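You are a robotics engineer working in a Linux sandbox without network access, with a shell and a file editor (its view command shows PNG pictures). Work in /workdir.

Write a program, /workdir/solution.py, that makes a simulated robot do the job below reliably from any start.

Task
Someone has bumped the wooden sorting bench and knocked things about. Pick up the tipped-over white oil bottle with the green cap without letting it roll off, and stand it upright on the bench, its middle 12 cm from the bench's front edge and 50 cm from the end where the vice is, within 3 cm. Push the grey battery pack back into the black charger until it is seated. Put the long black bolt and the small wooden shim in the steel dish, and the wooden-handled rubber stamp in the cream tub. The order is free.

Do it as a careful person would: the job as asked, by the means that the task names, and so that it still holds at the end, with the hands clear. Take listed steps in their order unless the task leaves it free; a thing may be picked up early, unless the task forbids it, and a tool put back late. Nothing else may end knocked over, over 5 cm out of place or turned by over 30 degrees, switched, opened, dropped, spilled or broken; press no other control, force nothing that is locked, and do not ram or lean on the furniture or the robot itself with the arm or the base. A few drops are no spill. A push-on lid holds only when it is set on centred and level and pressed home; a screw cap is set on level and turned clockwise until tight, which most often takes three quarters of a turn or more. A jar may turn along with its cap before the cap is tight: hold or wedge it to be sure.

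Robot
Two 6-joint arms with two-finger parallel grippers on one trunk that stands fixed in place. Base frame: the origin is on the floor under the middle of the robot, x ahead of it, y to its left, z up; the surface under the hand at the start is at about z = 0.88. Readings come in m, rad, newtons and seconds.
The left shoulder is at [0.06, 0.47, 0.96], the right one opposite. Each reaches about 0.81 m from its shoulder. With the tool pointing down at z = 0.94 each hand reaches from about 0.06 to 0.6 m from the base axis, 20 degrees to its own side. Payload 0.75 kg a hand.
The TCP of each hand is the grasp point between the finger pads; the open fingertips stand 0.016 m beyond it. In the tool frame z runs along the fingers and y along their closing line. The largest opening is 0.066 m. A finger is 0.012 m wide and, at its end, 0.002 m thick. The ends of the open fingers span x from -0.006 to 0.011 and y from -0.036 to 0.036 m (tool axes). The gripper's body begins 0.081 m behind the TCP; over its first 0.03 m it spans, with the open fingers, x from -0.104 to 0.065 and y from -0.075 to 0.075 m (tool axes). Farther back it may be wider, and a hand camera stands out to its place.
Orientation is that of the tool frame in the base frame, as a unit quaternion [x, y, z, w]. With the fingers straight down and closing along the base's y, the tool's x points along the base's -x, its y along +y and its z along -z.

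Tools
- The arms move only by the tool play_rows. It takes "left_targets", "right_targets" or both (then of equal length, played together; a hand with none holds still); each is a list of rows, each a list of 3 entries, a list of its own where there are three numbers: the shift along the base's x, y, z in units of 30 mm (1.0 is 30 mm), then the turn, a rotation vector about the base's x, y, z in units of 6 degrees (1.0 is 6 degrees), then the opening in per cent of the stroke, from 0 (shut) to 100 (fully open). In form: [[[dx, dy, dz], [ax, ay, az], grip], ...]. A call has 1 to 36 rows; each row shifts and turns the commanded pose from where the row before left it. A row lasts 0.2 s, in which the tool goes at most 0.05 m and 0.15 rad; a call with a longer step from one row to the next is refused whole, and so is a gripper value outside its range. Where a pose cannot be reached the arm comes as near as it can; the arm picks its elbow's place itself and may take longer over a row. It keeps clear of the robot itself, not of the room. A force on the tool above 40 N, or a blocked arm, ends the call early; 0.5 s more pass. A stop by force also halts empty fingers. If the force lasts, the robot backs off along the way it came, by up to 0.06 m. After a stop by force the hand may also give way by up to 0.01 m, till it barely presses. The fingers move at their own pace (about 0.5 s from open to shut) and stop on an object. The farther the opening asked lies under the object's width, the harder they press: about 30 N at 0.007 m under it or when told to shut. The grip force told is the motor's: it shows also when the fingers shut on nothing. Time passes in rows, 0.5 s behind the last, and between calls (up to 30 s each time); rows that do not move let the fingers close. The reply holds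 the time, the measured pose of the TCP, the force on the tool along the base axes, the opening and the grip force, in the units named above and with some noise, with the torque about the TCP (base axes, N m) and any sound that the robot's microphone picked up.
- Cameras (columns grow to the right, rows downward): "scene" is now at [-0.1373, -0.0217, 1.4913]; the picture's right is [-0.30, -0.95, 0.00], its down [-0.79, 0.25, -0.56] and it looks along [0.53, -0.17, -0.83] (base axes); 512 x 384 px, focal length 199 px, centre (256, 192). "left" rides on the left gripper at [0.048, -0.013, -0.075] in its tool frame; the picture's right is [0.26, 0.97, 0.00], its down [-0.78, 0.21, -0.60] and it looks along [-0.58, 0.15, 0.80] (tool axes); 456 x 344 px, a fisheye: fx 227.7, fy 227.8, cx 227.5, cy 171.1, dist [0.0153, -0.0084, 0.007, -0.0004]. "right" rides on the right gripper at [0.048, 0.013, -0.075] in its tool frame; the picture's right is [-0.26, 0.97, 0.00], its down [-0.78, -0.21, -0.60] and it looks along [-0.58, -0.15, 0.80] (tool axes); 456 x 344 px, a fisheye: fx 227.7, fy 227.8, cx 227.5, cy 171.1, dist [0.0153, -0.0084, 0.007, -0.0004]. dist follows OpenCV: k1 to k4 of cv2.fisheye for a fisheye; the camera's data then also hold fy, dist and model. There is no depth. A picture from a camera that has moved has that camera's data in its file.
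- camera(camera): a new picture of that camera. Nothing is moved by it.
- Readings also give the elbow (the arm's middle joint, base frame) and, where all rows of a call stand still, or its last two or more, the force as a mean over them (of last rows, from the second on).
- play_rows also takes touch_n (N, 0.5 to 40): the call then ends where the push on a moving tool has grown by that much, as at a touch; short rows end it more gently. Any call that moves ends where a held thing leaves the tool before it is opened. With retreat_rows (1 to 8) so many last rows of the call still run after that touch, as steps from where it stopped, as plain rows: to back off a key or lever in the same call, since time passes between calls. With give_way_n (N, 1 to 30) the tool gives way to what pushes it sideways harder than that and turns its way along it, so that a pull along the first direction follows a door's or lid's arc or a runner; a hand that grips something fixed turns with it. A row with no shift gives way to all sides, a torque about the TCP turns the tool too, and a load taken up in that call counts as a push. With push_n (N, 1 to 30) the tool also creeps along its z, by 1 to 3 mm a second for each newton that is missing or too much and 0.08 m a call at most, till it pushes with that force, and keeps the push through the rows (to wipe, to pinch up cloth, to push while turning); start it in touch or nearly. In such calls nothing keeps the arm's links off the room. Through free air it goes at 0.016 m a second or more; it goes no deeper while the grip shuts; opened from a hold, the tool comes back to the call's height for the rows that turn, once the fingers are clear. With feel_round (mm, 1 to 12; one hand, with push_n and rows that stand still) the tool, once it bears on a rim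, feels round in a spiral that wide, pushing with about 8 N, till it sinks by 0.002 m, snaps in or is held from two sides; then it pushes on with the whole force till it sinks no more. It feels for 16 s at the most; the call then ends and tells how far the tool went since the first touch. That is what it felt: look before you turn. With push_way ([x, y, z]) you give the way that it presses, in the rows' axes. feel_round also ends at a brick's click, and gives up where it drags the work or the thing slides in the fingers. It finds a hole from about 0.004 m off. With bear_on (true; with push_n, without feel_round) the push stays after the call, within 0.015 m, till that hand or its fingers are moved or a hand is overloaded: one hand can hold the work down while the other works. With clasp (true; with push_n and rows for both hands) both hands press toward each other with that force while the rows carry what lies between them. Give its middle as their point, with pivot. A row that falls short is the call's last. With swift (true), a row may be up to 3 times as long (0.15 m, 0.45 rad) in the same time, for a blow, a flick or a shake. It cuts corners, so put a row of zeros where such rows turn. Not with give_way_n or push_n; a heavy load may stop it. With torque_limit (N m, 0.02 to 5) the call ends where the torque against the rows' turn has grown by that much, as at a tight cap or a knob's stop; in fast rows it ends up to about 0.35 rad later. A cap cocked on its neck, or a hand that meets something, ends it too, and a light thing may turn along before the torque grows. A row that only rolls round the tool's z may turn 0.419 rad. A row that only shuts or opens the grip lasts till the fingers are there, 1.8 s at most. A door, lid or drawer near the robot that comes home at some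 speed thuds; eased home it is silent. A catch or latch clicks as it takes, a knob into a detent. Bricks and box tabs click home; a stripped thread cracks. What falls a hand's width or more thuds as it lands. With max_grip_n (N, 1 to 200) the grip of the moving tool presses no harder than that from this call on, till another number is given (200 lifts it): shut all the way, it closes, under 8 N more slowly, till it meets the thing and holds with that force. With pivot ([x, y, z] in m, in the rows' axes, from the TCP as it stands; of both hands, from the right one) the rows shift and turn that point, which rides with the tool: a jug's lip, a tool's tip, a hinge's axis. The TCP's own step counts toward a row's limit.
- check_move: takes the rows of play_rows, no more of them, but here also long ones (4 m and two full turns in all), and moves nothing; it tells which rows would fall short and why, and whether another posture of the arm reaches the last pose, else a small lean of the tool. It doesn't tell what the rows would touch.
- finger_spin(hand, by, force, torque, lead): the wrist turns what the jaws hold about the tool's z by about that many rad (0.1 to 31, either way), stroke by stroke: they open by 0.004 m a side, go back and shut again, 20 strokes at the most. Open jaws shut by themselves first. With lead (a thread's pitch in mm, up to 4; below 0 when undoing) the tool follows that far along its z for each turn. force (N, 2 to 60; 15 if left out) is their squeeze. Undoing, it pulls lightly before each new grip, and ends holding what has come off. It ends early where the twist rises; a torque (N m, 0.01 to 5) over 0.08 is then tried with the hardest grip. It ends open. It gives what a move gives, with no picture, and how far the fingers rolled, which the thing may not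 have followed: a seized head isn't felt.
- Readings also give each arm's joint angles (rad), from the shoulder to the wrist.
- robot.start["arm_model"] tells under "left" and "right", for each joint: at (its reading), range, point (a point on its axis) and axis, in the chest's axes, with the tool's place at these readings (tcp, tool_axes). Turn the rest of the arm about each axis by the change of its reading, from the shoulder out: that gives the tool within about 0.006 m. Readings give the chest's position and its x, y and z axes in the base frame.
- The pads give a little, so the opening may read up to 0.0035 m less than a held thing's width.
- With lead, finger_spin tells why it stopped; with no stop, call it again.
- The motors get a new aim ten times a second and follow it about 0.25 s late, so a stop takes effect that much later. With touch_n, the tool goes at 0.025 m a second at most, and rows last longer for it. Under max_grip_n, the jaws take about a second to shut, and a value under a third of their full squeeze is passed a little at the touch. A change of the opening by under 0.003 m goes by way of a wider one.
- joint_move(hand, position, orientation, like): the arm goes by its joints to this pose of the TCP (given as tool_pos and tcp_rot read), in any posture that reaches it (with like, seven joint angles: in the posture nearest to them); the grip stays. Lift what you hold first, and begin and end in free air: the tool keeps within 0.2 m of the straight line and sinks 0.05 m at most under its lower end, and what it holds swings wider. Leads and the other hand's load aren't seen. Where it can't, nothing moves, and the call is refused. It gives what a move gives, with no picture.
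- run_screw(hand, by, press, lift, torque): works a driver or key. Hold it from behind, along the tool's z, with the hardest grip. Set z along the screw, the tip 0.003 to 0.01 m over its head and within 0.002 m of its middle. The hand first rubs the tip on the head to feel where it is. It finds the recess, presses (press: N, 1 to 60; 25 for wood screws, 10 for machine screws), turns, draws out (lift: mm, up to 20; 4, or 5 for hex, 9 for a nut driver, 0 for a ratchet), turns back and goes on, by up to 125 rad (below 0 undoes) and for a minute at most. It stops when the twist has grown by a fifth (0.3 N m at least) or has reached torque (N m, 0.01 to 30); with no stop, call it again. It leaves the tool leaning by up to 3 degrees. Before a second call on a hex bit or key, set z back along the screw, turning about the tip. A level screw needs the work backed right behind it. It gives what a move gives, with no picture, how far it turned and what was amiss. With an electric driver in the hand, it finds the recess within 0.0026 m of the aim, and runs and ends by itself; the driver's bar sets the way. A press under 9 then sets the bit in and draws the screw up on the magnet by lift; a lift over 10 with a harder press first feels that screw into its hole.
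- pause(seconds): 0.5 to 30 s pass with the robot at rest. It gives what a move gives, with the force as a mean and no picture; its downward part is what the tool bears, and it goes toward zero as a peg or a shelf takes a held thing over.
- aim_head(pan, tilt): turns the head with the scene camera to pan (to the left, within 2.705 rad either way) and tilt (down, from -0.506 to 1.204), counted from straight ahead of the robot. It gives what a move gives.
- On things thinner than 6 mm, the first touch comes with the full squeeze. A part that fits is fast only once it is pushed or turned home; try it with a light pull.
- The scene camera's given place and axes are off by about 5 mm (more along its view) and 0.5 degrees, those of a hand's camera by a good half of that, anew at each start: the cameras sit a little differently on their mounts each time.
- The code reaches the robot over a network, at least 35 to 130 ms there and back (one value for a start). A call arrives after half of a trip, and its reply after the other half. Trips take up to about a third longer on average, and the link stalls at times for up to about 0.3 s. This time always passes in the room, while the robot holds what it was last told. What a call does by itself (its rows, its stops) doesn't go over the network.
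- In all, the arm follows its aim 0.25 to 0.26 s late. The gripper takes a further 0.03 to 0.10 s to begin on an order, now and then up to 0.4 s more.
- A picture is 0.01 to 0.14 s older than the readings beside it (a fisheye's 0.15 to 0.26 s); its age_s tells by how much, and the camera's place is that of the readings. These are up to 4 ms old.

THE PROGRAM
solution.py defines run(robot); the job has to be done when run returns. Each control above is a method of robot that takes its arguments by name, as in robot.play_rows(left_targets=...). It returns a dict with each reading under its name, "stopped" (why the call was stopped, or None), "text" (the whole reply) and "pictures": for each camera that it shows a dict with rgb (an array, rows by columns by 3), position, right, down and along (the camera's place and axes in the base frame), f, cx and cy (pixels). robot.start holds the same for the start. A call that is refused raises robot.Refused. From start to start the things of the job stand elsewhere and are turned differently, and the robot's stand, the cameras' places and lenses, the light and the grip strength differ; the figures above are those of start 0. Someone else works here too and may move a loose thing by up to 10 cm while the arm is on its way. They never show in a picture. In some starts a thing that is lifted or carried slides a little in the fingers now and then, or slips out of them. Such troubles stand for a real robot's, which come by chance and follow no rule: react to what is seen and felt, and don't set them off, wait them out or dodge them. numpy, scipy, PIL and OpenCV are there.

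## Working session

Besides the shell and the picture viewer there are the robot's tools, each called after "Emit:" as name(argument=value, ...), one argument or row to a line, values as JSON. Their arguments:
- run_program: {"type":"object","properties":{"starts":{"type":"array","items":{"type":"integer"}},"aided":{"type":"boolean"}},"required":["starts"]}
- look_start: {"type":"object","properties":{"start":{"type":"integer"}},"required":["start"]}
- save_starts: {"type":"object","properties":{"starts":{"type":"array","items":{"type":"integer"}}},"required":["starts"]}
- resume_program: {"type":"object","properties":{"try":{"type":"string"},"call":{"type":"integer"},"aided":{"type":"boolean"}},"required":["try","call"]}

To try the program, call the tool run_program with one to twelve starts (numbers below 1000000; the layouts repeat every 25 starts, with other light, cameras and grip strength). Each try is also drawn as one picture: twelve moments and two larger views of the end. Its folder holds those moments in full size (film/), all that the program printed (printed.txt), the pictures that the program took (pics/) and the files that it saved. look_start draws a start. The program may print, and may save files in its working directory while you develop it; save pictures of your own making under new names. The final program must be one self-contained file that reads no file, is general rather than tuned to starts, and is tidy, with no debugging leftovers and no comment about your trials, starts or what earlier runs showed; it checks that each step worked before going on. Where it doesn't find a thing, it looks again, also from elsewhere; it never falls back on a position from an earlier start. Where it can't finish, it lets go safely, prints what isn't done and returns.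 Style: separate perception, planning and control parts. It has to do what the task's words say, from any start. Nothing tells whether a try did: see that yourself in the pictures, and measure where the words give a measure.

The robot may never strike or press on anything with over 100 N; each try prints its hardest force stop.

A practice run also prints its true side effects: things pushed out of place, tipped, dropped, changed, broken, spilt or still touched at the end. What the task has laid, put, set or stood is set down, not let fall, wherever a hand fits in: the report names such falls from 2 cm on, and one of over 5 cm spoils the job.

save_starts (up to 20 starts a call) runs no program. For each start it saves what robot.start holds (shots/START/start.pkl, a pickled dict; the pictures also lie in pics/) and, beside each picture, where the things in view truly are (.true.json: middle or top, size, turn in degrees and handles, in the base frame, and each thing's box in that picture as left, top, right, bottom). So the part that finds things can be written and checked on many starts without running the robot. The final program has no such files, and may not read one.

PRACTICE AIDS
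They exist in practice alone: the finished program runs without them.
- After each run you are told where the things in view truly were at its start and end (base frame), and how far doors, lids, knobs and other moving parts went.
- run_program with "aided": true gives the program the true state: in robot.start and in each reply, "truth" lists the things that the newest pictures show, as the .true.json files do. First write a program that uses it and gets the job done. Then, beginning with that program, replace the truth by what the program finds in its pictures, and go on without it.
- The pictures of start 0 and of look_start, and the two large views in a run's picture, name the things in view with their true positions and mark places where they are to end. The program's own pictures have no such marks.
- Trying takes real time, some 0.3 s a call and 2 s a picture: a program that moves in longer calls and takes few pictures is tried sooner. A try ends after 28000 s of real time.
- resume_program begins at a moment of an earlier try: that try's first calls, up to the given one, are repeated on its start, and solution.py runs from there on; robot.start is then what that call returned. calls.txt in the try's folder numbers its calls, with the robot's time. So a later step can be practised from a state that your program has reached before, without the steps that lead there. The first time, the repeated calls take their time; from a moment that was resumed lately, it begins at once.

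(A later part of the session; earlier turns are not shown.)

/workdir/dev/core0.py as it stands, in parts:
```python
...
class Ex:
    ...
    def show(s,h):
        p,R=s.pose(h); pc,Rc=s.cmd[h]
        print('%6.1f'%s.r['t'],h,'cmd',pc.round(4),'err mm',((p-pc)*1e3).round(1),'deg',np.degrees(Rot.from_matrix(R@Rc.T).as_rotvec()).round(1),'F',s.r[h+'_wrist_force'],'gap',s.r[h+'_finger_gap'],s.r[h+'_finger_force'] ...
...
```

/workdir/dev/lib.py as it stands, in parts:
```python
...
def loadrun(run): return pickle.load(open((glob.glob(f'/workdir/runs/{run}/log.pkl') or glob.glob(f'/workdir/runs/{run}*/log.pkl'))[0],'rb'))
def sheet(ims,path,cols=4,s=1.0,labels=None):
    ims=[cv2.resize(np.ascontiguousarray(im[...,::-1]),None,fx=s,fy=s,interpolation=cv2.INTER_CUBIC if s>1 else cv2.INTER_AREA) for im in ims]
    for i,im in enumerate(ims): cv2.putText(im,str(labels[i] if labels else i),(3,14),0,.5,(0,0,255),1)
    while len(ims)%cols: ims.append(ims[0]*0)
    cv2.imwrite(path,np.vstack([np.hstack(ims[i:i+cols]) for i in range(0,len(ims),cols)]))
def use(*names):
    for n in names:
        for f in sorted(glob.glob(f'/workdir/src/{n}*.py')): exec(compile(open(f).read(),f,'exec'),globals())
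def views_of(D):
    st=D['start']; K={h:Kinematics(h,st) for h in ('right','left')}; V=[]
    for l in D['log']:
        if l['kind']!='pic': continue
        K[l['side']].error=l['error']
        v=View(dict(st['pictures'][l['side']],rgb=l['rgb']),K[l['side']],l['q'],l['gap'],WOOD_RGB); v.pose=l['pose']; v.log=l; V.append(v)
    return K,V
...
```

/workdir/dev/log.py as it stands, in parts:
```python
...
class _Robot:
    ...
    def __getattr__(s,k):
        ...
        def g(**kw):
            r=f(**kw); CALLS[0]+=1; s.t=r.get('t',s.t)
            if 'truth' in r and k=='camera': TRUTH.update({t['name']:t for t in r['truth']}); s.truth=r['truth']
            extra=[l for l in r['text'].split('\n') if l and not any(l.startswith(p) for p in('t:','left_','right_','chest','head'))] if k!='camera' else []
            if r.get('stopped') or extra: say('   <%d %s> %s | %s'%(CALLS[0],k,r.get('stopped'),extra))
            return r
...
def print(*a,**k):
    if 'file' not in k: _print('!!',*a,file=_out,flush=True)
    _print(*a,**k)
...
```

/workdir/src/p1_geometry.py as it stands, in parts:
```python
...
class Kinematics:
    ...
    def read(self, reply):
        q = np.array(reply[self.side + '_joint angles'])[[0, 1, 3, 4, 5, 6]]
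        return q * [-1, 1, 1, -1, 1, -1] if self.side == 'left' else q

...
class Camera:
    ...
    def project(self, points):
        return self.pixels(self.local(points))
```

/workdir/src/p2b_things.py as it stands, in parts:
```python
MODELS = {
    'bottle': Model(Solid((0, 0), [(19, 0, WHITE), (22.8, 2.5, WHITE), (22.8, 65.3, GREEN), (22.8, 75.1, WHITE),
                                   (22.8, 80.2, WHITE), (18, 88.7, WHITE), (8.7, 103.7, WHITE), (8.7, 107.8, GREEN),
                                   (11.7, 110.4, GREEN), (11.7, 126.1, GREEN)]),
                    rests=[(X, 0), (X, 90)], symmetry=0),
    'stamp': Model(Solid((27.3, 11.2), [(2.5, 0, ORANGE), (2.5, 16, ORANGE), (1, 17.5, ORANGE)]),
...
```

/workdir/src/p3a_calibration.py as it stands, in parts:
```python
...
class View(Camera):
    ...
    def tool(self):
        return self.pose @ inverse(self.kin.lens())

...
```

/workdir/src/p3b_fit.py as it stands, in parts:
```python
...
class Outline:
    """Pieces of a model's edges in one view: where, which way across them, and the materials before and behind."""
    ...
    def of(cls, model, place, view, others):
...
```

Emit:
run_program(
  starts=[0],
  aided=true,
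)

```text
start 0: the program ran to its end; ended at 686 s after 312 calls; force stops 0; side effects: none; picture: runs/012_start0/film.png
truly, at the start (base frame, m): battery charger middle [0.589, -0.253, 0.904], turned -64.0 degrees; roller bolt middle [0.382, -0.055, 0.884], turned -90.0 degrees; steel parts dish middle [0.605, -0.074, 0.901], turned 6.0 degrees; wooden shim middle [0.3, -0.17, 0.89], turned 29.0 degrees; silicone oil bottle middle [0.344, -0.437, 0.902], turned 2.0 degrees; side bench top top [0.538, -0.52, 0.88], turned -90.0 degrees; rubber stamp middle [0.35, -0.32, 0.919], turned -90.0 degrees; empty plastic tub middle [0.397, 0.108, 0.91], turned 145.0 degrees; lid middle [0.344, -0.494, 0.902], turned 2.0 degrees; vice jaw middle [0.233, 0.22, 0.95], slid to -0.0 (shut 0.0, open 0.08); parts scale middle [0.55, -0.5, 0.889], turned -90.0 degrees; vice screw bar middle [0.158, 0.22, 0.926], turned to -0.0 degrees (shut 0.0, open 200.0); spare battery pack middle [0.29, -0.07, 0.907], turned -90.0 degrees; ink pad middle [0.31, -0.68, 0.888], turned -90.0 degrees; battery charger plug middle [0.727, -0.25, 0.942], turned -90.0 degrees
truly, at the end (base frame, m): battery charger middle [0.589, -0.253, 0.904], turned -64.0 degrees; steel parts dish middle [0.606, -0.074, 0.901], turned 6.0 degrees; wooden shim middle [0.603, -0.07, 0.9], turned 34.0 degrees; silicone oil bottle middle [0.35, -0.152, 0.941], turned 134.0 degrees; side bench top top [0.538, -0.52, 0.88], turned -90.0 degrees; rubber stamp middle [0.4, 0.111, 0.923], turned -45.0 degrees; empty plastic tub middle [0.397, 0.108, 0.91], turned 145.0 degrees; ink pad middle [0.31, -0.68, 0.888], turned -90.0 degrees; motor test switch middle [0.43, -0.8, 0.951],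 turned to 0.0 degrees (shut 0.0, open 60.0); parts scale tare button middle [0.464, -0.555, 0.899], slid to -0.0 (shut 0.0, open 0.002)
truly, parts that move: vice jaw slides from 0 (shut) to 80 (open) mm: -0 at the start, -0 to -0 on the way, -0 at the end; vice screw bar turns from 0 (shut) to 200 (open) degrees: -0 at the start, -0 to -0 on the way, -0 at the end; motor test switch turns from 0 (shut) to 60 (open) degrees: 0 at the start, 0 to 0 on the way, 0 at the end; second second small parts cabinet drawer slides from 0 (shut) to 125 (open) mm: 0 at the start, 0 to 0 on the way, 0 at the end; second left small parts cabinet drawer slides from 0 (shut) to 125 (open) mm: 0 at the start, 0 to 0 on the way, 0 at the end; top second small parts cabinet drawer slides from 0 (shut) to 125 (open) mm: 0 at the start, 0 to 0 on the way, 0 at the end; top left small parts cabinet drawer slides from 0 (shut) to 125 (open) mm: 0 at the start, 0 to 0 on the way, 0 at the end; third second small parts cabinet drawer slides from 0 (shut) to 125 (open) mm: 0 at the start, 0 to 0 on the way, 0 at the end
Shim in the dish: the shim is not where it was.
over [ 0.  20.7 50.5] [8.5, 3.9, 0.5] []
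0.018 [ 0.2 20.7 48.4] [-12.7, -4.9, -5.5] []
0.008 [-0.2 21.3 48.6] [4.1, 0.6, 8.5] []
0.0 [ 0.8 24.2 47.6] [-15.8, -6.8, 4.4] []
8 [ 0.7 25.4 48.3] [6.6, 3.0, 15.9] []
15 [ 0.8 26.4 47.7] [10.7, 5.8, 20.4] []
25 [ 0.6 29.7 47.3] [13.1, 5.3, 29.8] []
Battery in the charger: the shim and the battery is not where it was.
Not done: Battery in the charger.
```

```bash
cd /workdir; cut -c1-220 runs/012_start0/trace.txt
```

```text
[0 t=0] survey
   <1 play_rows> None | ["left joints allow a turn about the tool's z of: [2.967, -2.967]"]
   <2 play_rows> None | ["right joints allow a turn about the tool's z of: [2.967, -2.967]"]
   <5 play_rows> None | ["left joints allow a turn about the tool's z of: [2.618, -3.491]"]
   <7 play_rows> None | ["left joints allow a turn about the tool's z of: [4.014, -1.92]"]
   <9 play_rows> None | ["left joints allow a turn about the tool's z of: [2.269, -3.665]"]
   <11 play_rows> None | ["left joints allow a turn about the tool's z of: [2.094, -3.84]"]
   <13 play_rows> None | ["left joints allow a turn about the tool's z of: [2.094, -4.014]"]
   <15 play_rows> None | ["left joints allow a turn about the tool's z of: [2.269, -3.665]"]
   <17 play_rows> None | ["left joints allow a turn about the tool's z of: [1.92, -4.014]"]
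   <19 play_rows> None | ["left joints allow a turn about the tool's z of: [3.491, -2.618]"]
   <21 play_rows> None | ["left joints allow a turn about the tool's z of: [4.189, -1.92]"]
   <23 play_rows> None | ["left joints allow a turn about the tool's z of: [2.967, -2.967]"]
   <24 play_rows> None | ["right joints allow a turn about the tool's z of: [4.887, -1.222]"]
   <26 play_rows> None | ["right joints allow a turn about the tool's z of: [2.094, -3.84]"]
   <28 play_rows> None | ["right joints allow a turn about the tool's z of: [3.316, -2.618]"]
   <30 play_rows> None | ["right joints allow a turn about the tool's z of: [3.84, -2.094]"]
   <32 play_rows> None | ["right joints allow a turn about the tool's z of: [2.094, -3.84]"]
   <34 play_rows> None | ["right joints allow a turn about the tool's z of: [1.571, -4.538]"]
   <36 play_rows> None | ["right joints allow a turn about the tool's z of: [4.014, -1.92]"]
   <38 play_rows> None | ["right joints allow a turn about the tool's z of: [4.014, -1.92]"]
   <40 play_rows> None | ["right joints allow a turn about the tool's z of: [2.618, -3.316]"]
   <42 play_rows> None | ["right joints allow a turn about the tool's z of: [4.189, -1.745]"]
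   <44 play_rows> None | ["right joints allow a turn about the tool's z of: [3.491, -2.443]"]
   search 20 True {'bottle': ([0.341, -0.437, 0.902], 0.77), 'stamp': ([0.347, -0.318, 0.918], 0.74), 'shim': ([0.297, -0.17, 0.89], 0.87), 'bolt': ([0.379, -0.054, 0.884], 0.86), 'battery': ([0.287, -0.07, 0.906], 0.62)
[45 t=96] plan
   plan bolt right  cost 1.4 tilt 30 44 q2 1.41 0.97 open 27
[45 t=96] inspect dish right
   <46 play_rows> None | ["right joints allow a turn about the tool's z of: [2.443, -3.491]"]
   look #20 corr [ 0.2 -0.5 -0.4  0.5 -1.7 -2. ]
   <48 play_rows> None | ["right joints allow a turn about the tool's z of: [4.014, -1.92]"]
   look #21 corr [ 0.  -0.2 -0.7 -2.  -0.6 -0.2]
   confirm dish 0.6 mm score 0.56
[49 t=125] inspect bolt right
   <50 play_rows> None | ["right joints allow a turn about the tool's z of: [3.84, -2.094]"]
   look #22 corr [ 0.3  0.  -0.4 -0.8 -0.2 -1.2]
   <52 play_rows> None | ["right joints allow a turn about the tool's z of: [2.443, -3.665]"]
   look #23 corr [ 0.9 -0.4 -0.8 -1.4 -1.8 -0.5]
   confirm bolt 0.3 mm score 0.89
[53 t=132] plan
   plan bolt right  cost 1.3 tilt 20 34 q2 1.31 0.89 open 27
[53 t=132] pick right
   <54 play_rows> None | ["right joints allow a turn about the tool's z of: [2.443, -3.665]"]
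   <55 play_rows> None | ["right joints allow a turn about the tool's z of: [1.745, -4.189]"]
   look #24 corr [ 0.4 -0.7 -0.4 -2.7 -0.  -0.9] bolt 0.2 (0.90)
   <57 play_rows> None | ["right joints allow a turn about the tool's z of: [1.745, -4.363]"]
   look #25 corr [ 0.5 -1.3 -0.5 -3.7  1.   0.4] bolt 0.5 (0.80)
   <59 play_rows> None | ["right joints allow a turn about the tool's z of: [1.745, -4.363]"]
   <60 play_rows> None | ["right joints allow a turn about the tool's z of: [1.745, -4.363]"]
   <61 play_rows> None | ["right joints allow a turn about the tool's z of: [1.745, -4.363]"]
   held bolt score 0.84 [-0.7  0.1  0.1  1.  -6.6  3.4] gap 4.4
   look #26 corr [ 0.3 -1.3 -0.4 -2.   1.2  0.1]
[62 t=145] carry dish right
   <63 play_rows> None | ["right joints allow a turn about the tool's z of: [2.793, -3.142]"]
   held bolt score 0.88 [ 0.1  0.1 -0.3 -0.3 -1.9 -1.1] gap 4.4
   look #27 corr [ 0.4 -0.5 -0.2 -0.6 -0.8 -1.6] dish 0.4 (0.69)
   <65 play_rows> None | ["right joints allow a turn about the tool's z of: [2.793, -3.142]"]
   <66 play_rows> None | ["right joints allow a turn about the tool's z of: [2.793, -3.142]"]
   <67 play_rows> None | ["right joints allow a turn about the tool's z of: [2.793, -3.142]"]
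[67 t=155] release right
   <68 play_rows> None | ["right joints allow a turn about the tool's z of: [2.793, -3.142]"]
   <69 play_rows> None | ["right joints allow a turn about the tool's z of: [2.793, -3.142]"]
[69 t=159] inspect bolt right
   <70 play_rows> None | ["right joints allow a turn about the tool's z of: [2.793, -3.142]"]
   <71 play_rows> None | ["right joints allow a turn about the tool's z of: [3.142, -2.793]"]
   look #28 corr [ 1.2 -0.3 -1.   0.3 -2.2 -0.8]
   <73 play_rows> None | ["right joints allow a turn about the tool's z of: [1.571, -4.363]"]
   look #29 corr [ 0.6 -0.7  0.5 -0.3 -2.  -0.8]
   confirm bolt 9.9 mm score 0.74
[74 t=166] plan
   plan shim right  cost 2.3 tilt 30 30 q2 2.28 0.88 open 34
[74 t=166] inspect dish right
   <75 play_rows> None | ["right joints allow a turn about the tool's z of: [1.92, -4.014]"]
   look #30 corr [ 0.4 -0.3 -0.5 -4.   0.9 -0.7]
   <77 play_rows> None | ["right joints allow a turn about the tool's z of: [3.84, -2.094]"]
   look #31 corr [ 0.4 -0.1 -0.   0.2 -2.2 -0.1]
   confirm dish 1.1 mm score 0.56
[78 t=173] inspect shim right
   <79 play_rows> None | ["right joints allow a turn about the tool's z of: [2.967, -2.967]"]
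   look #32 corr [-0.3  0.1 -0.1 -0.2 -0.5 -1. ]
   <81 play_rows> None | ["right joints allow a turn about the tool's z of: [1.222, -4.712]"]
   look #33 corr [ 0.3 -0.6 -0.1 -3.  -0.8 -1.1]
   confirm shim 0.3 mm score 0.85
[82 t=182] plan
   plan shim right  cost 2.2 tilt 30 30 q2 2.28 0.88 open 34
[82 t=182] pick right
   <83 play_rows> None | ["right joints allow a turn about the tool's z of: [1.222, -4.712]"]
   <84 play_rows> None | ["right joints allow a turn about the tool's z of: [2.094, -3.84]"]
   look #34 corr [ 0.4 -0.1 -0.  -2.2 -2.2 -0.2] shim 0.3 (0.79)
   <86 play_rows> None | ["right joints allow a turn about the tool's z of: [1.92, -4.014]"]
   look #35 corr [ 0.1  0.2  0.2 -0.1  0.2 -1. ] shim 0.1 (0.59)
   <88 play_rows> None | ["right joints allow a turn about the tool's z of: [1.92, -4.014]"]
   <89 play_rows> None | ["right joints allow a turn about the tool's z of: [1.92, -4.014]"]
   <90 play_rows> None | ["right joints allow a turn about the tool's z of: [2.094, -4.014]"]
   held shim score 0.81 [-0.8  0.1 -0.1 -3.2  5.1  9.2] gap 10.9
   look #36 corr [ 0.8 -0.4  0.  -2.3 -0.5 -0.8]
[91 t=194] carry dish right
   <92 play_rows> None | ["right joints allow a turn about the tool's z of: [2.793, -3.142]"]
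   held shim score 0.74 [ 1.4  0.2  1.2  0.  61.1 -3.4] gap 10.9
   look #37 corr [ 0.7 -0.9  0.2  0.5 -3.4 -1.6] dish 0.7 (0.64)
   <94 play_rows> None | ["right joints allow a turn about the tool's z of: [2.793, -3.142]"]
   <95 play_rows> None | ["right joints allow a turn about the tool's z of: [2.793, -3.142]"]
   <96 play_rows> None | ["right joints allow a turn about the tool's z of: [2.793, -3.142]"]
   <97 play_rows> None | ["right joints allow a turn about the tool's z of: [2.793, -3.142]"]
   <98 play_rows> None | ["right joints allow a turn about the tool's z of: [2.793, -3.142]"]
   <99 play_rows> None | ["right joints allow a turn about the tool's z of: [2.793, -3.142]"]
[99 t=213] release right
   <100 play_rows> None | ["right joints allow a turn about the tool's z of: [2.793, -3.142]"]
   <101 play_rows> None | ["right joints allow a turn about the tool's z of: [2.793, -3.142]"]
[101 t=217] inspect shim right
   <102 play_rows> None | ["right joints allow a turn about the tool's z of: [2.793, -3.142]"]
   <103 play_rows> None | ["right joints allow a turn about the tool's z of: [3.491, -2.618]"]
   look #38 corr [ 0.7 -0.8 -0.3 -0.5 -1.9 -1.1]
   <105 play_rows> None | ["right joints allow a turn about the tool's z of: [1.571, -4.363]"]
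   look #39 corr [ 0.2 -0.7 -0.4  0.1 -0.5 -0.6]
   confirm shim LOST
!! Shim in the dish: the shim is not where it was.
[106 t=225] recover
   <107 play_rows> None | ["right joints allow a turn about the tool's z of: [2.618, -3.316]"]
   look #40 corr [ 0.3 -0.6 -0.6 -2.2 -0.4 -1.2]
   <109 play_rows> None | ["right joints allow a turn about the tool's z of: [4.189, -1.745]"]
   look #41 corr [ 0.9 -0.   0.4  0.1 -3.1  1.4]
   <111 play_rows> None | ["right joints allow a turn about the tool's z of: [1.745, -4.189]"]
   look #42 corr [ 0.1 -0.2 -0.3 -0.3 -1.2 -0.1]
   <113 play_rows> None | ["right joints allow a turn about the tool's z of: [3.491, -2.443]"]
   look #43 corr [ 0.8 -0.8 -0.6 -2.6 -1.2 -3.5]
   search 4 False {'shim': ([0.599, -0.069, 0.9], 0.51)}
[114 t=240] plan
   plan stamp right  cost 0.8 tilt 40 40 q2 2.33 0.98 open 53
[114 t=240] inspect tub right
   <115 play_rows> None | ["right joints allow a turn about the tool's z of: [3.491, -2.443]"]
   look #44 corr [ 1.4 -0.5 -0.9 -2.1 -1.1  0. ]
   <117 play_rows> None | ["right joints allow a turn about the tool's z of: [1.745, -4.189]"]
   look #45 corr [ 0.2 -0.2  0.1 -1.2 -1.9  0. ]
   confirm tub 1.0 mm score 0.61
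[118 t=251] inspect stamp right
   <119 play_rows> None | ["right joints allow a turn about the tool's z of: [1.745, -4.189]"]
   look #46 corr [-0.  -0.9  0.4 -1.7 -0.1 -0.1]
   <121 play_rows> None | ["right joints allow a turn about the tool's z of: [2.793, -3.142]"]
   look #47 corr [-0.2  0.4  0.3 -0.6 -1.9  0. ]
   confirm stamp 1.3 mm score 0.72
[122 t=259] plan
   plan stamp right  cost 0.8 tilt 40 40 q2 2.50 0.97 open 53
[122 t=259] pick right
   <123 play_rows> None | ["right joints allow a turn about the tool's z of: [2.793, -3.142]"]
   <124 play_rows> None | ["right joints allow a turn about the tool's z of: [2.269, -3.665]"]
   look #48 corr [ 0.5  0.1 -0.1 -0.2 -2.1  0.1] stamp 1.4 (0.77)
   <126 play_rows> None | ["right joints allow a turn about the tool's z of: [2.094, -4.014]"]
   look #49 corr [ 0.4 -0.4 -0.  -1.3 -1.6 -4.5] stamp 1.4 (0.50)
   <128 play_rows> None | ["right joints allow a turn about the tool's z of: [2.094, -3.84]"]
   <129 play_rows> None | ["right joints allow a turn about the tool's z of: [2.094, -3.84]"]
   <130 play_rows> None | ["right joints allow a turn about the tool's z of: [2.094, -3.84]"]
   <131 play_rows> None | ["right joints allow a turn about the tool's z of: [2.269, -3.84]"]
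   held stamp score 0.46 [-0.2  0.3 -0.2 -4.6 12.1  1.6] gap 29.7
   look #50 corr [ 0.4  0.2 -0.1 -1.9 -1.6  1. ]
[132 t=273] carry tub right
   <133 play_rows> None | ["right joints allow a turn about the tool's z of: [2.967, -2.967]"]
   held stamp score 0.44 [ 0.2  0.1 -0.2  2.4  0.4 -3.2] gap 29.7
   look #51 corr [ 0.3 -0.1 -0.9 -0.5  0.4 -0.2] tub 2.1 (0.63)
   <135 play_rows> None | ["right joints allow a turn about the tool's z of: [2.967, -2.967]"]
   <136 play_rows> None | ["right joints allow a turn about the tool's z of: [2.967, -2.967]"]
[136 t=286] release right
   <137 play_rows> None | ["right joints allow a turn about the tool's z of: [2.967, -2.967]"]
   <138 play_rows> None | ["right joints allow a turn about the tool's z of: [2.967, -2.967]"]
[138 t=290] inspect stamp right
   <139 play_rows> None | ["right joints allow a turn about the tool's z of: [2.967, -2.967]"]
   <140 play_rows> None | ["right joints allow a turn about the tool's z of: [3.316, -2.618]"]
   look #52 corr [ 1.2 -0.2  0.3  0.3 -1.5 -1. ]
   <142 play_rows> None | ["right joints allow a turn about the tool's z of: [1.745, -4.189]"]
   look #53 corr [-0.  -0.1 -0.1 -2.8 -2.1 -0.4]
   confirm stamp 1.6 mm score 0.70
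[143 t=298] plan
   plan battery right  cost 0.4 tilt 20 19 q2 1.26 1.00 open 66
[143 t=298] inspect charger right
   <144 play_rows> None | ["right joints allow a turn about the tool's z of: [3.142, -2.793]"]
   look #54 corr [ 0.7 -0.   0.  -0.2 -2.9 -1.3]
   <146 play_rows> None | ["right joints allow a turn about the tool's z of: [1.745, -4.363]"]
   look #55 corr [-0.2 -0.7  0.4 -2.1 -0.3 -1.2]
   <148 play_rows> None | ["right joints allow a turn about the tool's z of: [3.84, -2.094]"]
   look #56 corr [ 0.3 -0.3  0.2 -0.3 -1.6 -0.4]
   confirm charger 0.7 mm score 0.84
[149 t=312] inspect battery right
   <150 play_rows> None | ["right joints allow a turn about the tool's z of: [4.014, -1.92]"]
   look #57 corr [ 0.2 -0.1 -0.1 -1.   0.8  1. ]
   <152 play_rows> None | ["right joints allow a turn about the tool's z of: [2.793, -3.142]"]
   look #58 corr [ 0.4 -0.5 -0.3 -3.7  0.7  0.2]
   confirm battery 0.2 mm score 0.81
[153 t=319] plan
   plan battery right  cost 0.4 tilt 20 19 q2 1.25 1.01 open 66
[153 t=319] pick right
   <154 play_rows> None | ["right joints allow a turn about the tool's z of: [5.061, -0.873]"]
   look #59 corr [ 0.1  0.1 -0.5 -1.4  0.8 -0.4] battery 0.7 (0.76)
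   <156 play_rows> None | ["right joints allow a turn about the tool's z of: [5.236, -0.698]"]
   look #60 corr [-0.2  0.4 -0.3 -2.1  1.2  0.4] battery 1.6 (0.67)
   <158 play_rows> None | ["right joints allow a turn about the tool's z of: [5.236, -0.698]"]
   <159 play_rows> None | ["right joints allow a turn about the tool's z of: [5.236, -0.698]"]
   <160 play_rows> None | ["right joints allow a turn about the tool's z of: [5.236, -0.698]"]
   <161 play_rows> None | ["right joints allow a turn about the tool's z of: [5.236, -0.698]"]
   held battery score 0.65 [  0.6   0.   -1.5   3.9 -31.3   1.8] gap 49.6
   look #61 corr [-0.5  0.6 -0.6 -0.8  1.1 -1.4]
[162 t=335] seat right
[162 t=335] carry charger right
   <163 play_rows> None | ["right joints allow a turn about the tool's z of: [3.316, -2.793]"]
   <164 play_rows> None | ["right joints allow a turn about the tool's z of: [2.967, -2.967]"]
   held battery score 0.52 [-0.1  0.1  0.5  0.7 -0.4  1.6] gap 49.6
   look #62 corr [ 0.5 -0.8 -0.1 -1.6 -3.5  1.1] charger 0.4 (0.91)
   <166 play_rows> None | ["right joints allow a turn about the tool's z of: [2.967, -2.967]"]
   held battery score 0.53 [ 0.8  0.1 -0.9  1.3 19.6  2. ] gap 49.6
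   look #63 corr [ 0.3 -0.4 -0.7 -2.  -1.1  0.3] charger 0.7 (0.85)
   <168 play_rows> None | ["right joints allow a turn about the tool's z of: [2.967, -2.967]"]
   <169 play_rows> None | ["right joints allow a turn about the tool's z of: [2.967, -2.967]"]
   <170 play_rows> None | ["right joints allow a turn about the tool's z of: [2.967, -2.967]"]
   <171 play_rows> None | ["right joints allow a turn about the tool's z of: [2.967, -2.967]"]
!! over [ 0.  20.7 50.5] [8.5, 3.9, 0.5] []
   <172 play_rows> None | ["right joints allow a turn about the tool's z of: [2.967, -2.967]"]
!! 0.018 [ 0.2 20.7 48.4] [-12.7, -4.9, -5.5] []
   <173 play_rows> None | ["right joints allow a turn about the tool's z of: [2.967, -2.967]"]
!! 0.008 [-0.2 21.3 48.6] [4.1, 0.6, 8.5] []
   <174 play_rows> None | ["right joints allow a turn about the tool's z of: [3.142, -2.967]"]
!! 0.0 [ 0.8 24.2 47.6] [-15.8, -6.8, 4.4] []
   <175 play_rows> None | ["right joints allow a turn about the tool's z of: [2.967, -2.967]"]
!! 8 [ 0.7 25.4 48.3] [6.6, 3.0, 15.9] []
   <176 play_rows> None | ["right joints allow a turn about the tool's z of: [2.967, -2.967]"]
!! 15 [ 0.8 26.4 47.7] [10.7, 5.8, 20.4] []
   <177 play_rows> None | ["right joints allow a turn about the tool's z of: [2.967, -2.967]"]
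!! 25 [ 0.6 29.7 47.3] [13.1, 5.3, 29.8] []
   held battery score 0.52 [ 0.1 -0.  -0.3  3.3 51.5 -1.3] gap 49.4
   look #64 corr [-0.4 -0.7  0.4 -2.2 -0.  -0.2]
[178 t=368] release right
   <179 play_rows> None | ["right joints allow a turn about the tool's z of: [2.967, -2.967]"]
   <180 play_rows> None | ["right joints allow a turn about the tool's z of: [2.967, -2.967]"]
[180 t=372] inspect battery right
   <181 play_rows> None | ["right joints allow a turn about the tool's z of: [2.967, -2.967]"]
   <182 play_rows> None | ["right joints allow a turn about the tool's z of: [2.793, -3.142]"]
   look #65 corr [-0.4  0.1 -0.5  0.8  2.   2.7] LOST shim
   <184 play_rows> None | ["right joints allow a turn about the tool's z of: [1.92, -4.014]"]
   look #66 corr [-0.1 -0.9  1.2  1.3 -4.1 -1.1]
   confirm battery LOST
!! Battery in the charger: the shim and the battery is not where it was.
[185 t=380] recover
   <186 play_rows> None | ["right joints allow a turn about the tool's z of: [2.269, -3.665]"]
   look #67 corr [ 0.5 -1.  -0.8 -1.4 -1.9 -2.4]
   <188 play_rows> None | ["right joints allow a turn about the tool's z of: [3.665, -2.269]"]
   look #68 corr [ 0.5  0.4 -0.3  0.4 -1.5  1.5]
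   <190 play_rows> None | ["right joints allow a turn about the tool's z of: [1.222, -4.712]"]
   look #69 corr [ 0.3 -0.6 -0.1 -3.3 -0.4 -0.4]
   <192 play_rows> None | ["right joints allow a turn about the tool's z of: [4.189, -1.745]"]
   look #70 corr [ 0.7 -0.6 -0.1  0.  -0.7 -0.5]
   search 4 False {'shim': None, 'battery': None}
   <194 play_rows> None | ["right joints allow a turn about the tool's z of: [3.665, -2.269]"]
   look #71 corr [-0.2 -0.6 -0.2 -0.4  0.7 -0.3]
   <196 play_rows> None | ["right joints allow a turn about the tool's z of: [1.396, -4.538]"]
   look #72 corr [-0.2 -0.1 -0.  -1.  -1.5  0.7]
   <198 play_rows> None | ["right joints allow a turn about the tool's z of: [2.793, -3.316]"]
   look #73 corr [-0.2  0.  -0.1 -1.6 -3.5 -0.3]
   <200 play_rows> None | ["right joints allow a turn about the tool's z of: [4.538, -1.571]"]
   look #74 corr [-0.5  1.1 -0.2 -0.6  0.2  2.8]
   search 4 False {'shim': None, 'battery': None}
   <202 play_rows> None | ["right joints allow a turn about the tool's z of: [2.967, -2.967]"]
   <203 play_rows> None | ["left joints allow a turn about the tool's z of: [4.189, -1.745]"]
   look #75 corr [-0.1  0.5  0.4  1.  -0.3 -0.4]
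   <205 play_rows> None | ["left joints allow a turn about the tool's z of: [2.443, -3.491]"]
   look #76 corr [-0.1  0.2  0.6  1.9  2.  -1.1]
   <207 play_rows> None | ["left joints allow a turn about the tool's z of: [1.92, -4.014]"]
   look #77 corr [-0.8 -0.3 -0.5  0.3 -0.5 -1.2]
   <209 play_rows> None | ["left joints allow a turn about the tool's z of: [1.92, -4.014]"]
   look #78 corr [-0.1 -0.  -0.6  1.5  0.7 -0.8]
   <211 play_rows> None | ["left joints allow a turn about the tool's z of: [1.571, -4.363]"]
   look #79 corr [-0.6 -0.  -0.2  0.9  1.1 -1. ]
   <213 play_rows> None | ["left joints allow a turn about the tool's z of: [4.014, -1.92]"]
   look #80 corr [ 0.2  0.2  0.8 -1.  -4.7 -1.8]
   <215 play_rows> None | ["left joints allow a turn about the tool's z of: [2.094, -3.84]"]
   look #81 corr [ 0.2 -0.3 -0.2  1.4 -1.2 -0.2]
   <217 play_rows> None | ["left joints allow a turn about the tool's z of: [3.84, -2.094]"]
   look #82 corr [ 0.   0.4  0.6 -1.3 -1.8 -2.4]
   <219 play_rows> None | ["left joints allow a turn about the tool's z of: [3.84, -2.094]"]
   look #83 corr [-0.1 -0.6 -0.1 -2.8 -0.2 -0.3]
   <221 play_rows> None | ["left joints allow a turn about the tool's z of: [2.967, -2.967]"]
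   <222 play_rows> None | ["right joints allow a turn about the tool's z of: [4.538, -1.396]"]
   look #84 corr [ 0.2  0.2  0.3  1.  -2.5 -1.6]
   <224 play_rows> None | ["right joints allow a turn about the tool's z of: [3.142, -2.793]"]
   look #85 corr [-0.3  0.3 -0.1 -2.4 -0.3 -0.9]
   <226 play_rows> None | ["right joints allow a turn about the tool's z of: [2.094, -4.014]"]
   look #86 corr [ 0.1  0.4 -0.3  1.8  1.5 -0.2]
   <228 play_rows> None | ["right joints allow a turn about the tool's z of: [1.571, -4.363]"]
   look #87 corr [-0.  -0.1  0.6 -3.7  1.6 -0.8]
   <230 play_rows> None | ["right joints allow a turn about the tool's z of: [2.967, -2.967]"]
   look #88 corr [-0.3  0.4 -0.2 -1.1  0.5 -0.9]
   <232 play_rows> None | ["right joints allow a turn about the tool's z of: [2.793, -3.142]"]
   look #89 corr [-0.1  0.4 -0.1 -0.5 -0.5  0.6]
   <234 play_rows> None | ["right joints allow a turn about the tool's z of: [1.745, -4.189]"]
   look #90 corr [ 0.2  0.   0.2 -0.6  1.  -0.8]
   <236 play_rows> None | ["right joints allow a turn about the tool's z of: [4.014, -2.094]"]
   look #91 corr [ 0.4 -0.1  0.1  1.3  0.  -0. ]
   <238 play_rows> None | ["right joints allow a turn about the tool's z of: [3.84, -2.094]"]
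   look #92 corr [ 0.3 -0.3 -0.4 -1.3 -0.1 -0.7]
   <240 play_rows> None | ["right joints allow a turn about the tool's z of: [4.014, -1.92]"]
   look #93 corr [ 0.2 -0.   0.1 -0.6  0.   0.4]
   <242 play_rows> None | ["right joints allow a turn about the tool's z of: [1.745, -4.189]"]
   look #94 corr [ 0.4 -0.7  0.2 -1.3 -1.2  0.8]
   search 20 True {'shim': ([0.599, -0.069, 0.9], 0.58), 'battery': None}
   <244 play_rows> None | ["right joints allow a turn about the tool's z of: [2.967, -2.967]"]
   <245 play_rows> None | ["left joints allow a turn about the tool's z of: [4.014, -1.92]"]
   look #95 corr [-0.2 -0.3  0.5 -0.6 -1.6 -0.3]
   <247 play_rows> None | ["left joints allow a turn about the tool's z of: [2.967, -2.967]"]
   look #96 corr [ 0.4  0.1  0.5  0.9 -0.4  0.2]
   <249 play_rows> None | ["left joints allow a turn about the tool's z of: [3.491, -2.443]"]
   look #97 corr [-0.1  0.2  0.2  2.3  0.2 -1.6]
   <251 play_rows> None | ["left joints allow a turn about the tool's z of: [1.745, -4.189]"]
   look #98 corr [-0.5  0.4 -0.7 -0.4  1.2 -0.2]
   <253 play_rows> None | ["left joints allow a turn about the tool's z of: [2.269, -3.84]"]
   look #99 corr [-0.5 -0.3  0.2 -1.8 -0.8 -0.4]
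   <255 play_rows> None | ["left joints allow a turn about the tool's z of: [1.745, -4.189]"]
   look #100 corr [-0.7 -0.4  0.3 -2.7 -0.4 -2.1]
   <257 play_rows> None | ["left joints allow a turn about the tool's z of: [1.92, -4.189]"]
   look #101 corr [-0.1 -0.5  0.5  0.5  0.  -0.2]
   <259 play_rows> None | ["left joints allow a turn about the tool's z of: [3.491, -2.443]"]
   look #102 corr [-0.6 -0.4  1.1 -1.8 -0.8 -3. ]
   <261 play_rows> None | ["left joints allow a turn about the tool's z of: [4.189, -1.745]"]
   look #103 corr [-0.3 -0.2  0.5 -1.3  1.2 -0.1]
   <263 play_rows> None | ["left joints allow a turn about the tool's z of: [2.967, -2.967]"]
   <264 play_rows> None | ["right joints allow a turn about the tool's z of: [4.363, -1.745]"]
   look #104 corr [ 0.4  0.4  0.3  1.2 -4.7  0.5]
   <266 play_rows> None | ["right joints allow a turn about the tool's z of: [1.92, -4.014]"]
   look #105 corr [-0.4  0.5 -0.1  0.9  0.3 -0.4]
   <268 play_rows> None | ["right joints allow a turn about the tool's z of: [2.443, -3.491]"]
   look #106 corr [-0.3 -0.   0.1 -0.2  1.6 -1.6]
   <270 play_rows> None | ["right joints allow a turn about the tool's z of: [3.665, -2.443]"]
   look #107 corr [-0.8  0.4 -0.2 -0.7  1.4 -1. ]
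   <272 play_rows> None | ["right joints allow a turn about the tool's z of: [3.142, -2.793]"]
   look #108 corr [-0.5 -0.1 -0.  -0.5 -1.1  0. ]
   <274 play_rows> None | ["right joints allow a turn about the tool's z of: [1.745, -4.189]"]
   look #109 corr [-0.2  0.   0.1  1.3  1.8 -0.7]
   <276 play_rows> None | ["right joints allow a turn about the tool's z of: [2.618, -3.491]"]
   look #110 corr [-0.3  0.  -0.1 -0.3 -1.3 -1.1]
   <278 play_rows> None | ["right joints allow a turn about the tool's z of: [3.491, -2.443]"]
   look #111 corr [ 0.4 -0.4 -0.1 -1.1  0.7 -0.9]
   <280 play_rows> None | ["right joints allow a turn about the tool's z of: [4.014, -1.92]"]
   look #112 corr [ 0.1 -0.1 -0.1  1.2  0.9  0.9]
   <282 play_rows> None | ["right joints allow a turn about the tool's z of: [2.269, -3.665]"]
   look #113 corr [ 0.6 -0.4 -0.5 -1.6 -0.5 -1.2]
   <284 play_rows> None | ["right joints allow a turn about the tool's z of: [1.745, -4.189]"]
   look #114 corr [ 0.1 -0.4 -0.  -1.5 -0.9  0. ]
   search 20 True {'battery': None}
[285 t=616] plan
   plan bottle right  cost 1.0 tilt 45 45 q2 2.26 1.60 open 66
[285 t=616] inspect bottle right
   <286 play_rows> None | ["right joints allow a turn about the tool's z of: [1.92, -4.189]"]
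   look #115 corr [-0.2 -0.2  0.2 -3.7 -1.6  0.2]
   <288 play_rows> None | ["right joints allow a turn about the tool's z of: [2.094, -3.84]"]
   look #116 corr [-0.9  0.2 -0.1  0.8  1.8 -0.7]
   confirm bottle 0.6 mm score 0.84
[289 t=637] plan
   plan bottle right  cost 1.0 tilt 45 46 q2 2.26 1.71 open 66
[289 t=637] pick right
   <290 play_rows> None | ["right joints allow a turn about the tool's z of: [2.094, -4.014]"]
   look #117 corr [-0.4  0.9  0.5 -0.7 -1.3  0.1] bottle 0.4 (0.85)
   <292 play_rows> None | ["right joints allow a turn about the tool's z of: [2.094, -3.84]"]
   look #118 corr [-0.3  0.9  0.6  1.  -0.2  0.2] bottle 0.2 (0.76)
   <294 play_rows> None | ["right joints allow a turn about the tool's z of: [2.094, -3.84]"]
   <295 play_rows> None | ["right joints allow a turn about the tool's z of: [2.094, -3.84]"]
   <296 play_rows> None | ["right joints allow a turn about the tool's z of: [2.094, -3.84]"]
   <297 play_rows> None | ["right joints allow a turn about the tool's z of: [2.094, -3.84]"]
   held bottle score 0.65 [-0.5  0.3  0.7  4.6 12.8 -4. ] gap 43.5
   look #119 corr [-0.3  0.8  0.5  1.1  0.8 -1.8]
[298 t=650] carry right
   <299 play_rows> None | ["right joints allow a turn about the tool's z of: [4.014, -1.92]"]
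   <300 play_rows> None | ["right joints allow a turn about the tool's z of: [4.887, -1.047]"]
   held bottle score 0.54 [-0.3  0.1  0.3 -2.8 -2.   2.8] gap 43.5
   look #120 corr [ 0.6  0.4  0.4  1.9 -0.2 -2.1]
   <302 play_rows> None | ["right joints allow a turn about the tool's z of: [4.887, -1.047]"]
   <303 play_rows> None | ["right joints allow a turn about the tool's z of: [4.887, -1.047]"]
   <304 play_rows> None | ["right joints allow a turn about the tool's z of: [4.887, -1.047]"]
[304 t=668] release right
   <305 play_rows> None | ["right joints allow a turn about the tool's z of: [4.887, -1.047]"]
   <306 play_rows> None | ["right joints allow a turn about the tool's z of: [4.887, -1.222]"]
[306 t=671] inspect bottle right
   <307 play_rows> None | ["right joints allow a turn about the tool's z of: [4.887, -1.222]"]
   <308 play_rows> None | ["right joints allow a turn about the tool's z of: [3.84, -2.269]"]
   look #121 corr [ 1.   0.2 -0.3  1.2 -1.   0.6]
   <310 play_rows> None | ["right joints allow a turn about the tool's z of: [3.491, -2.443]"]
   look #122 corr [-0.  -0.3 -0.4 -1.4 -0.5  0.1]
   confirm bottle 1.1 mm score 0.77
   <312 play_rows> None | ["right joints allow a turn about the tool's z of: [2.967, -2.967]"]
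!! Not done: Battery in the charger.
calls 312 pics 123 real 1238 t 686.5
```

View /workdir/runs/012_start0/film.png

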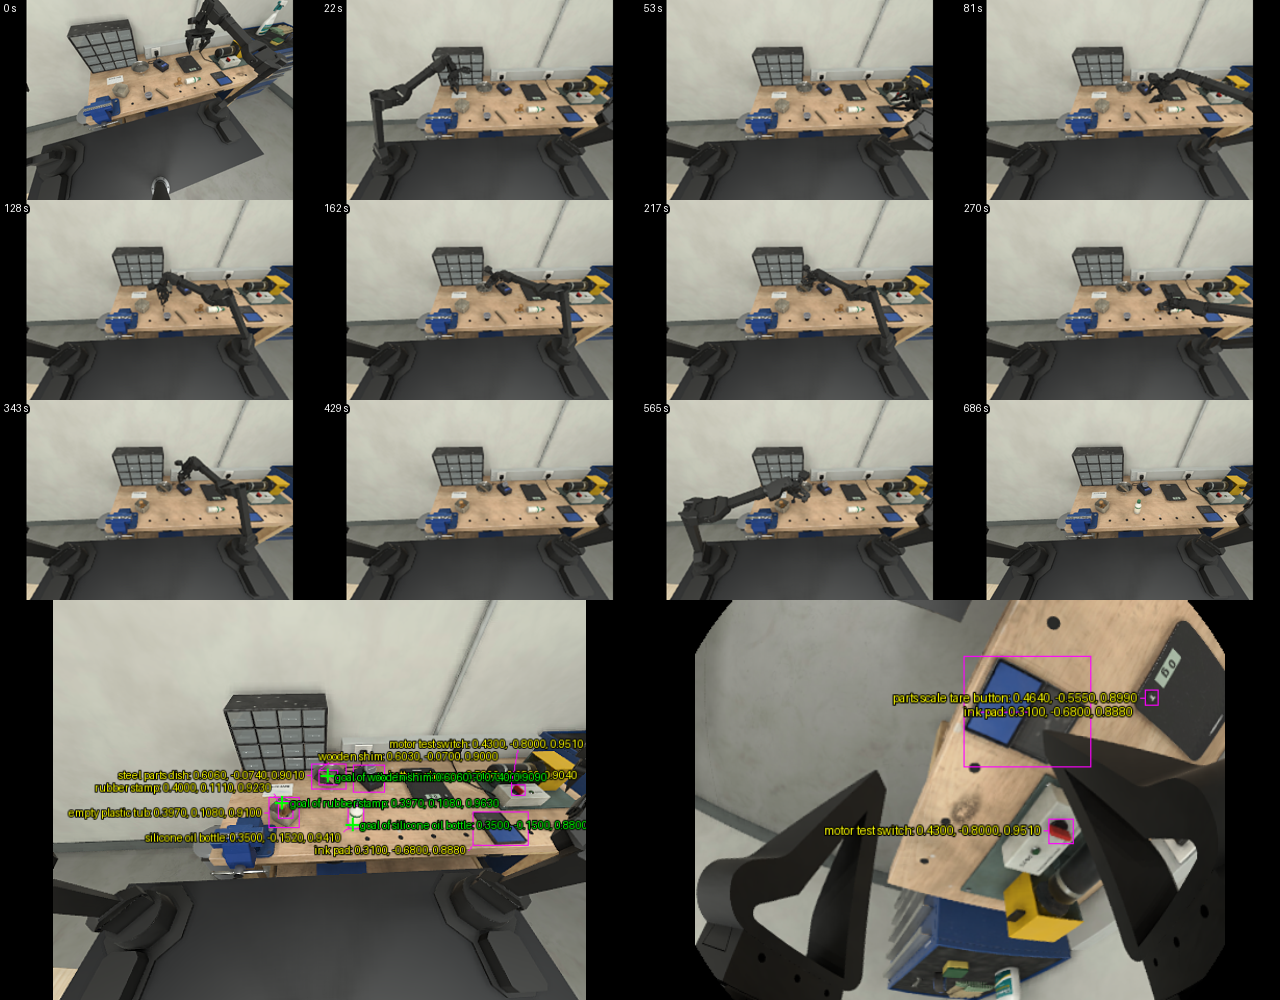

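```bash
cd /workdir; sed -i "s/'chest','head'))/'chest','head','left j','right j'))/" dev/log.py
cat > dev/show.py <<'E'
# usage: show.py run idx,idx,... [draw names] 
exec(open('/workdir/dev/lib.py').read()); use('p0','p1','p2','p3','p4')
D=loadrun(sys.argv[1]); idx=[int(i) for i in sys.argv[2].split(',')]; names=sys.argv[3].split(',') if len(sys.argv)>3 else []
P=[l for l in D['log'] if l['kind']=='pic']; K,V=views_of(dict(D,log=[P[i] for i in idx])); ims=[]; k=float(os.environ.get('K',1.4))
for v in V:
    im=cv2.resize(np.clip(255*(v.levelled/255)**.8,0,255).astype(np.uint8),None,fx=k,fy=k,interpolation=cv2.INTER_CUBIC); l=v.log; poses=dict(l.get('poses',{}))
    if l.get('held'): poses[l['held'][0]]=v.tool@l['held'][1]
    for n in names:
        if n in poses:
            o=Outline.of(MODELS[n],poses[n],v,[(MODELS[m],p) for m,p in poses.items() if m!=n])
            for p in (v.project(o.points)+.5)*k-.5: cv2.circle(im,tuple((p*16).astype(int)),14,(255,0,0),-1,cv2.LINE_AA,4)
    ims.append(im)
sheet(ims,'tmp/s.png',cols=int(os.environ.get('C',2)),labels=idx)
E
K=1.2 C=3 python3 dev/show.py 012_start0 56,61,62,63,64,65 battery,charger
```

```text
(no output)
```

View /workdir/tmp/s.png

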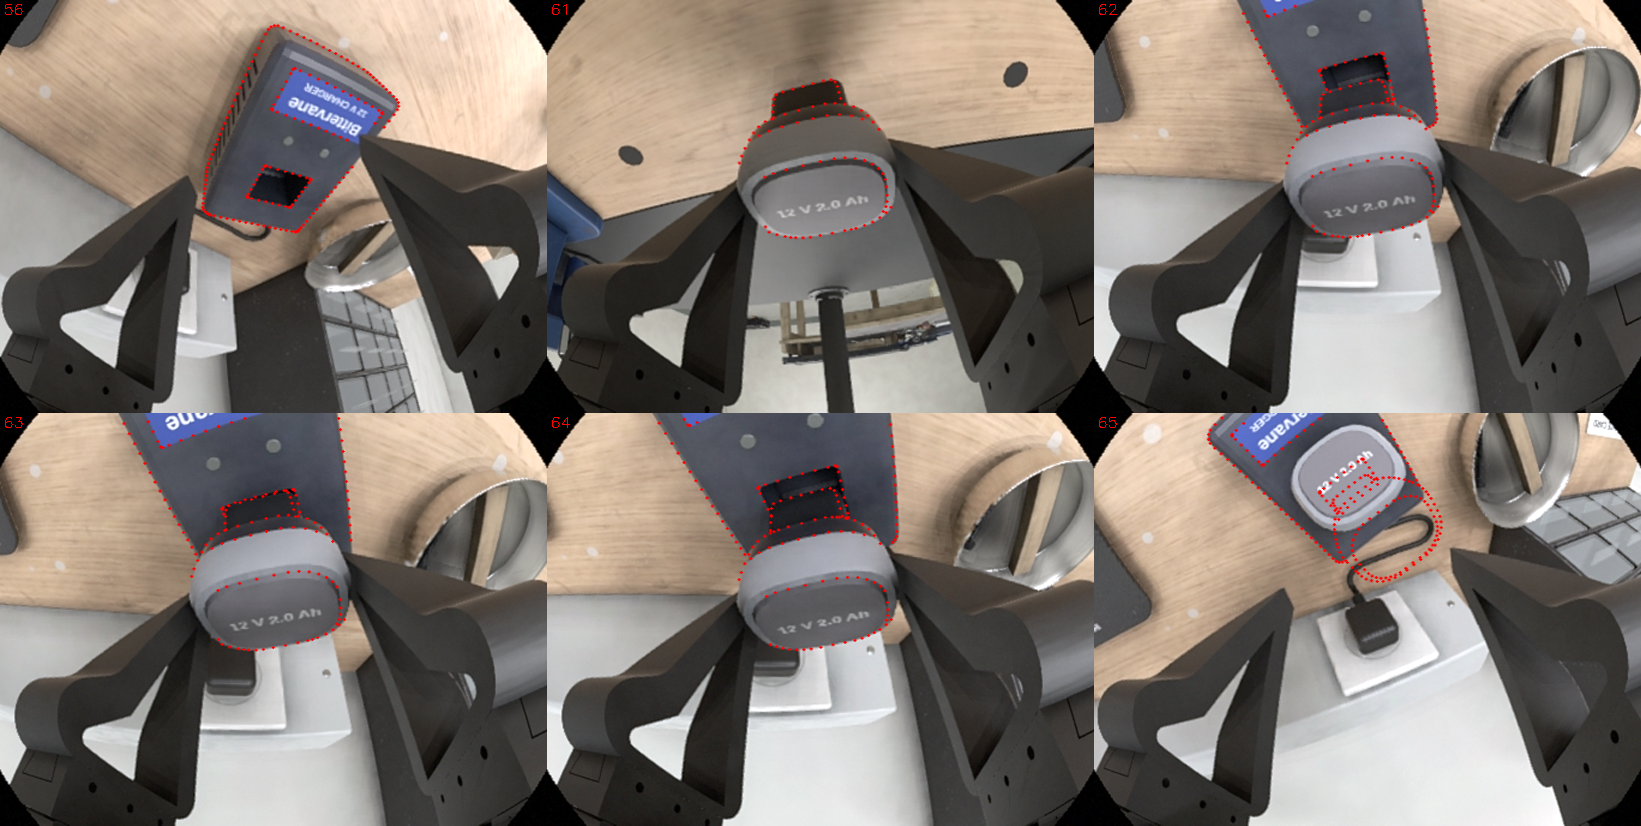

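```bash
cd /workdir; cat > tmp/d.py <<'E'
exec(open('/workdir/dev/lib.py').read()); use('p0','p1','p2','p3','p4')
D=loadrun('012_start0'); P=[l for l in D['log'] if l['kind']=='pic']
for i in list(range(59,75))+[88,90,92]:
    print(i,[(t['name'][:8],t['centre'],t.get('yaw'),t.get('tilt')) for t in P[i]['truth'] if t['name'] in('spare battery pack','battery charger')])
for l in D['log']:
    if l['kind']=='follow' and 166<=l['call']<=176: print(l['call'],np.degrees(l['q']-l['path'][-1]),np.degrees(l['aim']-l['q']),l['reply']['right_wrist_force'])
E
python3 tmp/d.py; K=1.2 C=3 python3 dev/show.py 012_start0 66,67,69,71,72,73 charger
```

```text
59 [('battery ', [0.589, -0.253, 0.904], -64.0, 0), ('spare ba', [0.29, -0.07, 0.907], -90.0, 0)]
60 [('battery ', [0.589, -0.253, 0.904], -64.0, 0), ('spare ba', [0.29, -0.07, 0.907], -90.0, 0)]
61 [('battery ', [0.589, -0.253, 0.904], -64.0, 0), ('spare ba', [0.291, -0.071, 0.925], -89.0, 0)]
62 [('battery ', [0.589, -0.253, 0.904], -64.0, 0), ('spare ba', [0.607, -0.245, 0.977], 114.0, 2)]
63 [('battery ', [0.589, -0.253, 0.904], -64.0, 0), ('spare ba', [0.606, -0.245, 0.956], 114.0, 3)]
64 [('battery ', [0.589, -0.253, 0.904], -64.0, 0), ('spare ba', [0.614, -0.242, 0.954], 115.0, 1)]
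65 [('battery ', [0.589, -0.253, 0.904], -64.0, 0), ('spare ba', [0.598, -0.249, 0.942], 116.0, 43)]
66 [('battery ', [0.589, -0.253, 0.904], -64.0, 0), ('spare ba', [0.598, -0.249, 0.942], 116.0, 43)]
67 [('battery ', [0.589, -0.253, 0.904], -64.0, 0), ('spare ba', [0.598, -0.249, 0.942], 116.0, 43)]
68 [('battery ', [0.589, -0.253, 0.904], -64.0, 0), ('spare ba', [0.598, -0.249, 0.942], 116.0, 43)]
69 [('battery ', [0.589, -0.253, 0.904], -64.0, 0), ('spare ba', [0.598, -0.249, 0.942], 116.0, 43)]
70 [('battery ', [0.589, -0.253, 0.904], -64.0, 0), ('spare ba', [0.598, -0.249, 0.942], 116.0, 43)]
71 [('battery ', [0.589, -0.253, 0.904], -64.0, 0), ('spare ba', [0.598, -0.249, 0.942], 116.0, 43)]
72 [('battery ', [0.589, -0.253, 0.904], -64.0, 0), ('spare ba', [0.598, -0.249, 0.942], 116.0, 43)]
73 [('battery ', [0.589, -0.253, 0.904], -64.0, 0), ('spare ba', [0.598, -0.249, 0.942], 116.0, 43)]
74 [('battery ', [0.589, -0.253, 0.904], -64.0, 0), ('spare ba', [0.598, -0.249, 0.942], 116.0, 43)]
88 [('battery ', [0.589, -0.253, 0.904], -64.0, 0), ('spare ba', [0.598, -0.249, 0.942], 116.0, 43)]
90 [('battery ', [0.589, -0.253, 0.904], -64.0, 0), ('spare ba', [0.598, -0.249, 0.942], 116.0, 43)]
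92 [('battery ', [0.589, -0.253, 0.904], -64.0, 0), ('spare ba', [0.598, -0.249, 0.942], 116.0, 43)]
166 [-0.03  0.19  0.17 -0.15  0.18 -0.06] [ 0.03 -1.78 -0.45  0.06 -0.19  0.06] [17.7, 8.1, 3.9]
168 [-0.18 -0.11  0.25  0.16  0.12 -0.09] [ 0.18 -1.57 -0.49 -0.09 -0.16  0.09] [-16.6, -7.0, -10.6]
169 [-0.06  0.   -0.09 -0.01 -0.25 -0.03] [ 0.03 -1.69 -0.28 -0.01  0.03  0.01] [18.9, 8.4, 4.4]
170 [-0.06  0.    0.08 -0.12  0.04 -0.03] [ 0.03 -1.69 -0.41  0.11 -0.12  0.03] [-5.0, -3.0, -5.1]
171 [ 0.05  0.   -0.21 -0.12  0.04 -0.03] [-0.03 -1.69 -0.27  0.05 -0.14  0.03] [8.5, 3.9, 0.5]
172 [-0.06 -0.71  0.05  0.14 -0.13 -0.25] [ 0.06 -0.97 -0.42 -0.15  0.03  0.25] [-12.7, -4.9, -5.5]
173 [ 0.05 -1.54 -0.27 -0.05  0.15 -0.08] [-0.05 -0.14 -0.1   0.04 -0.25  0.08] [4.1, 0.6, 8.5]
174 [-0.06 -1.91 -0.73  0.05  0.01 -0.15] [ 0.06  0.23  0.36 -0.06 -0.11  0.15] [-15.8, -6.8, 4.4]
```

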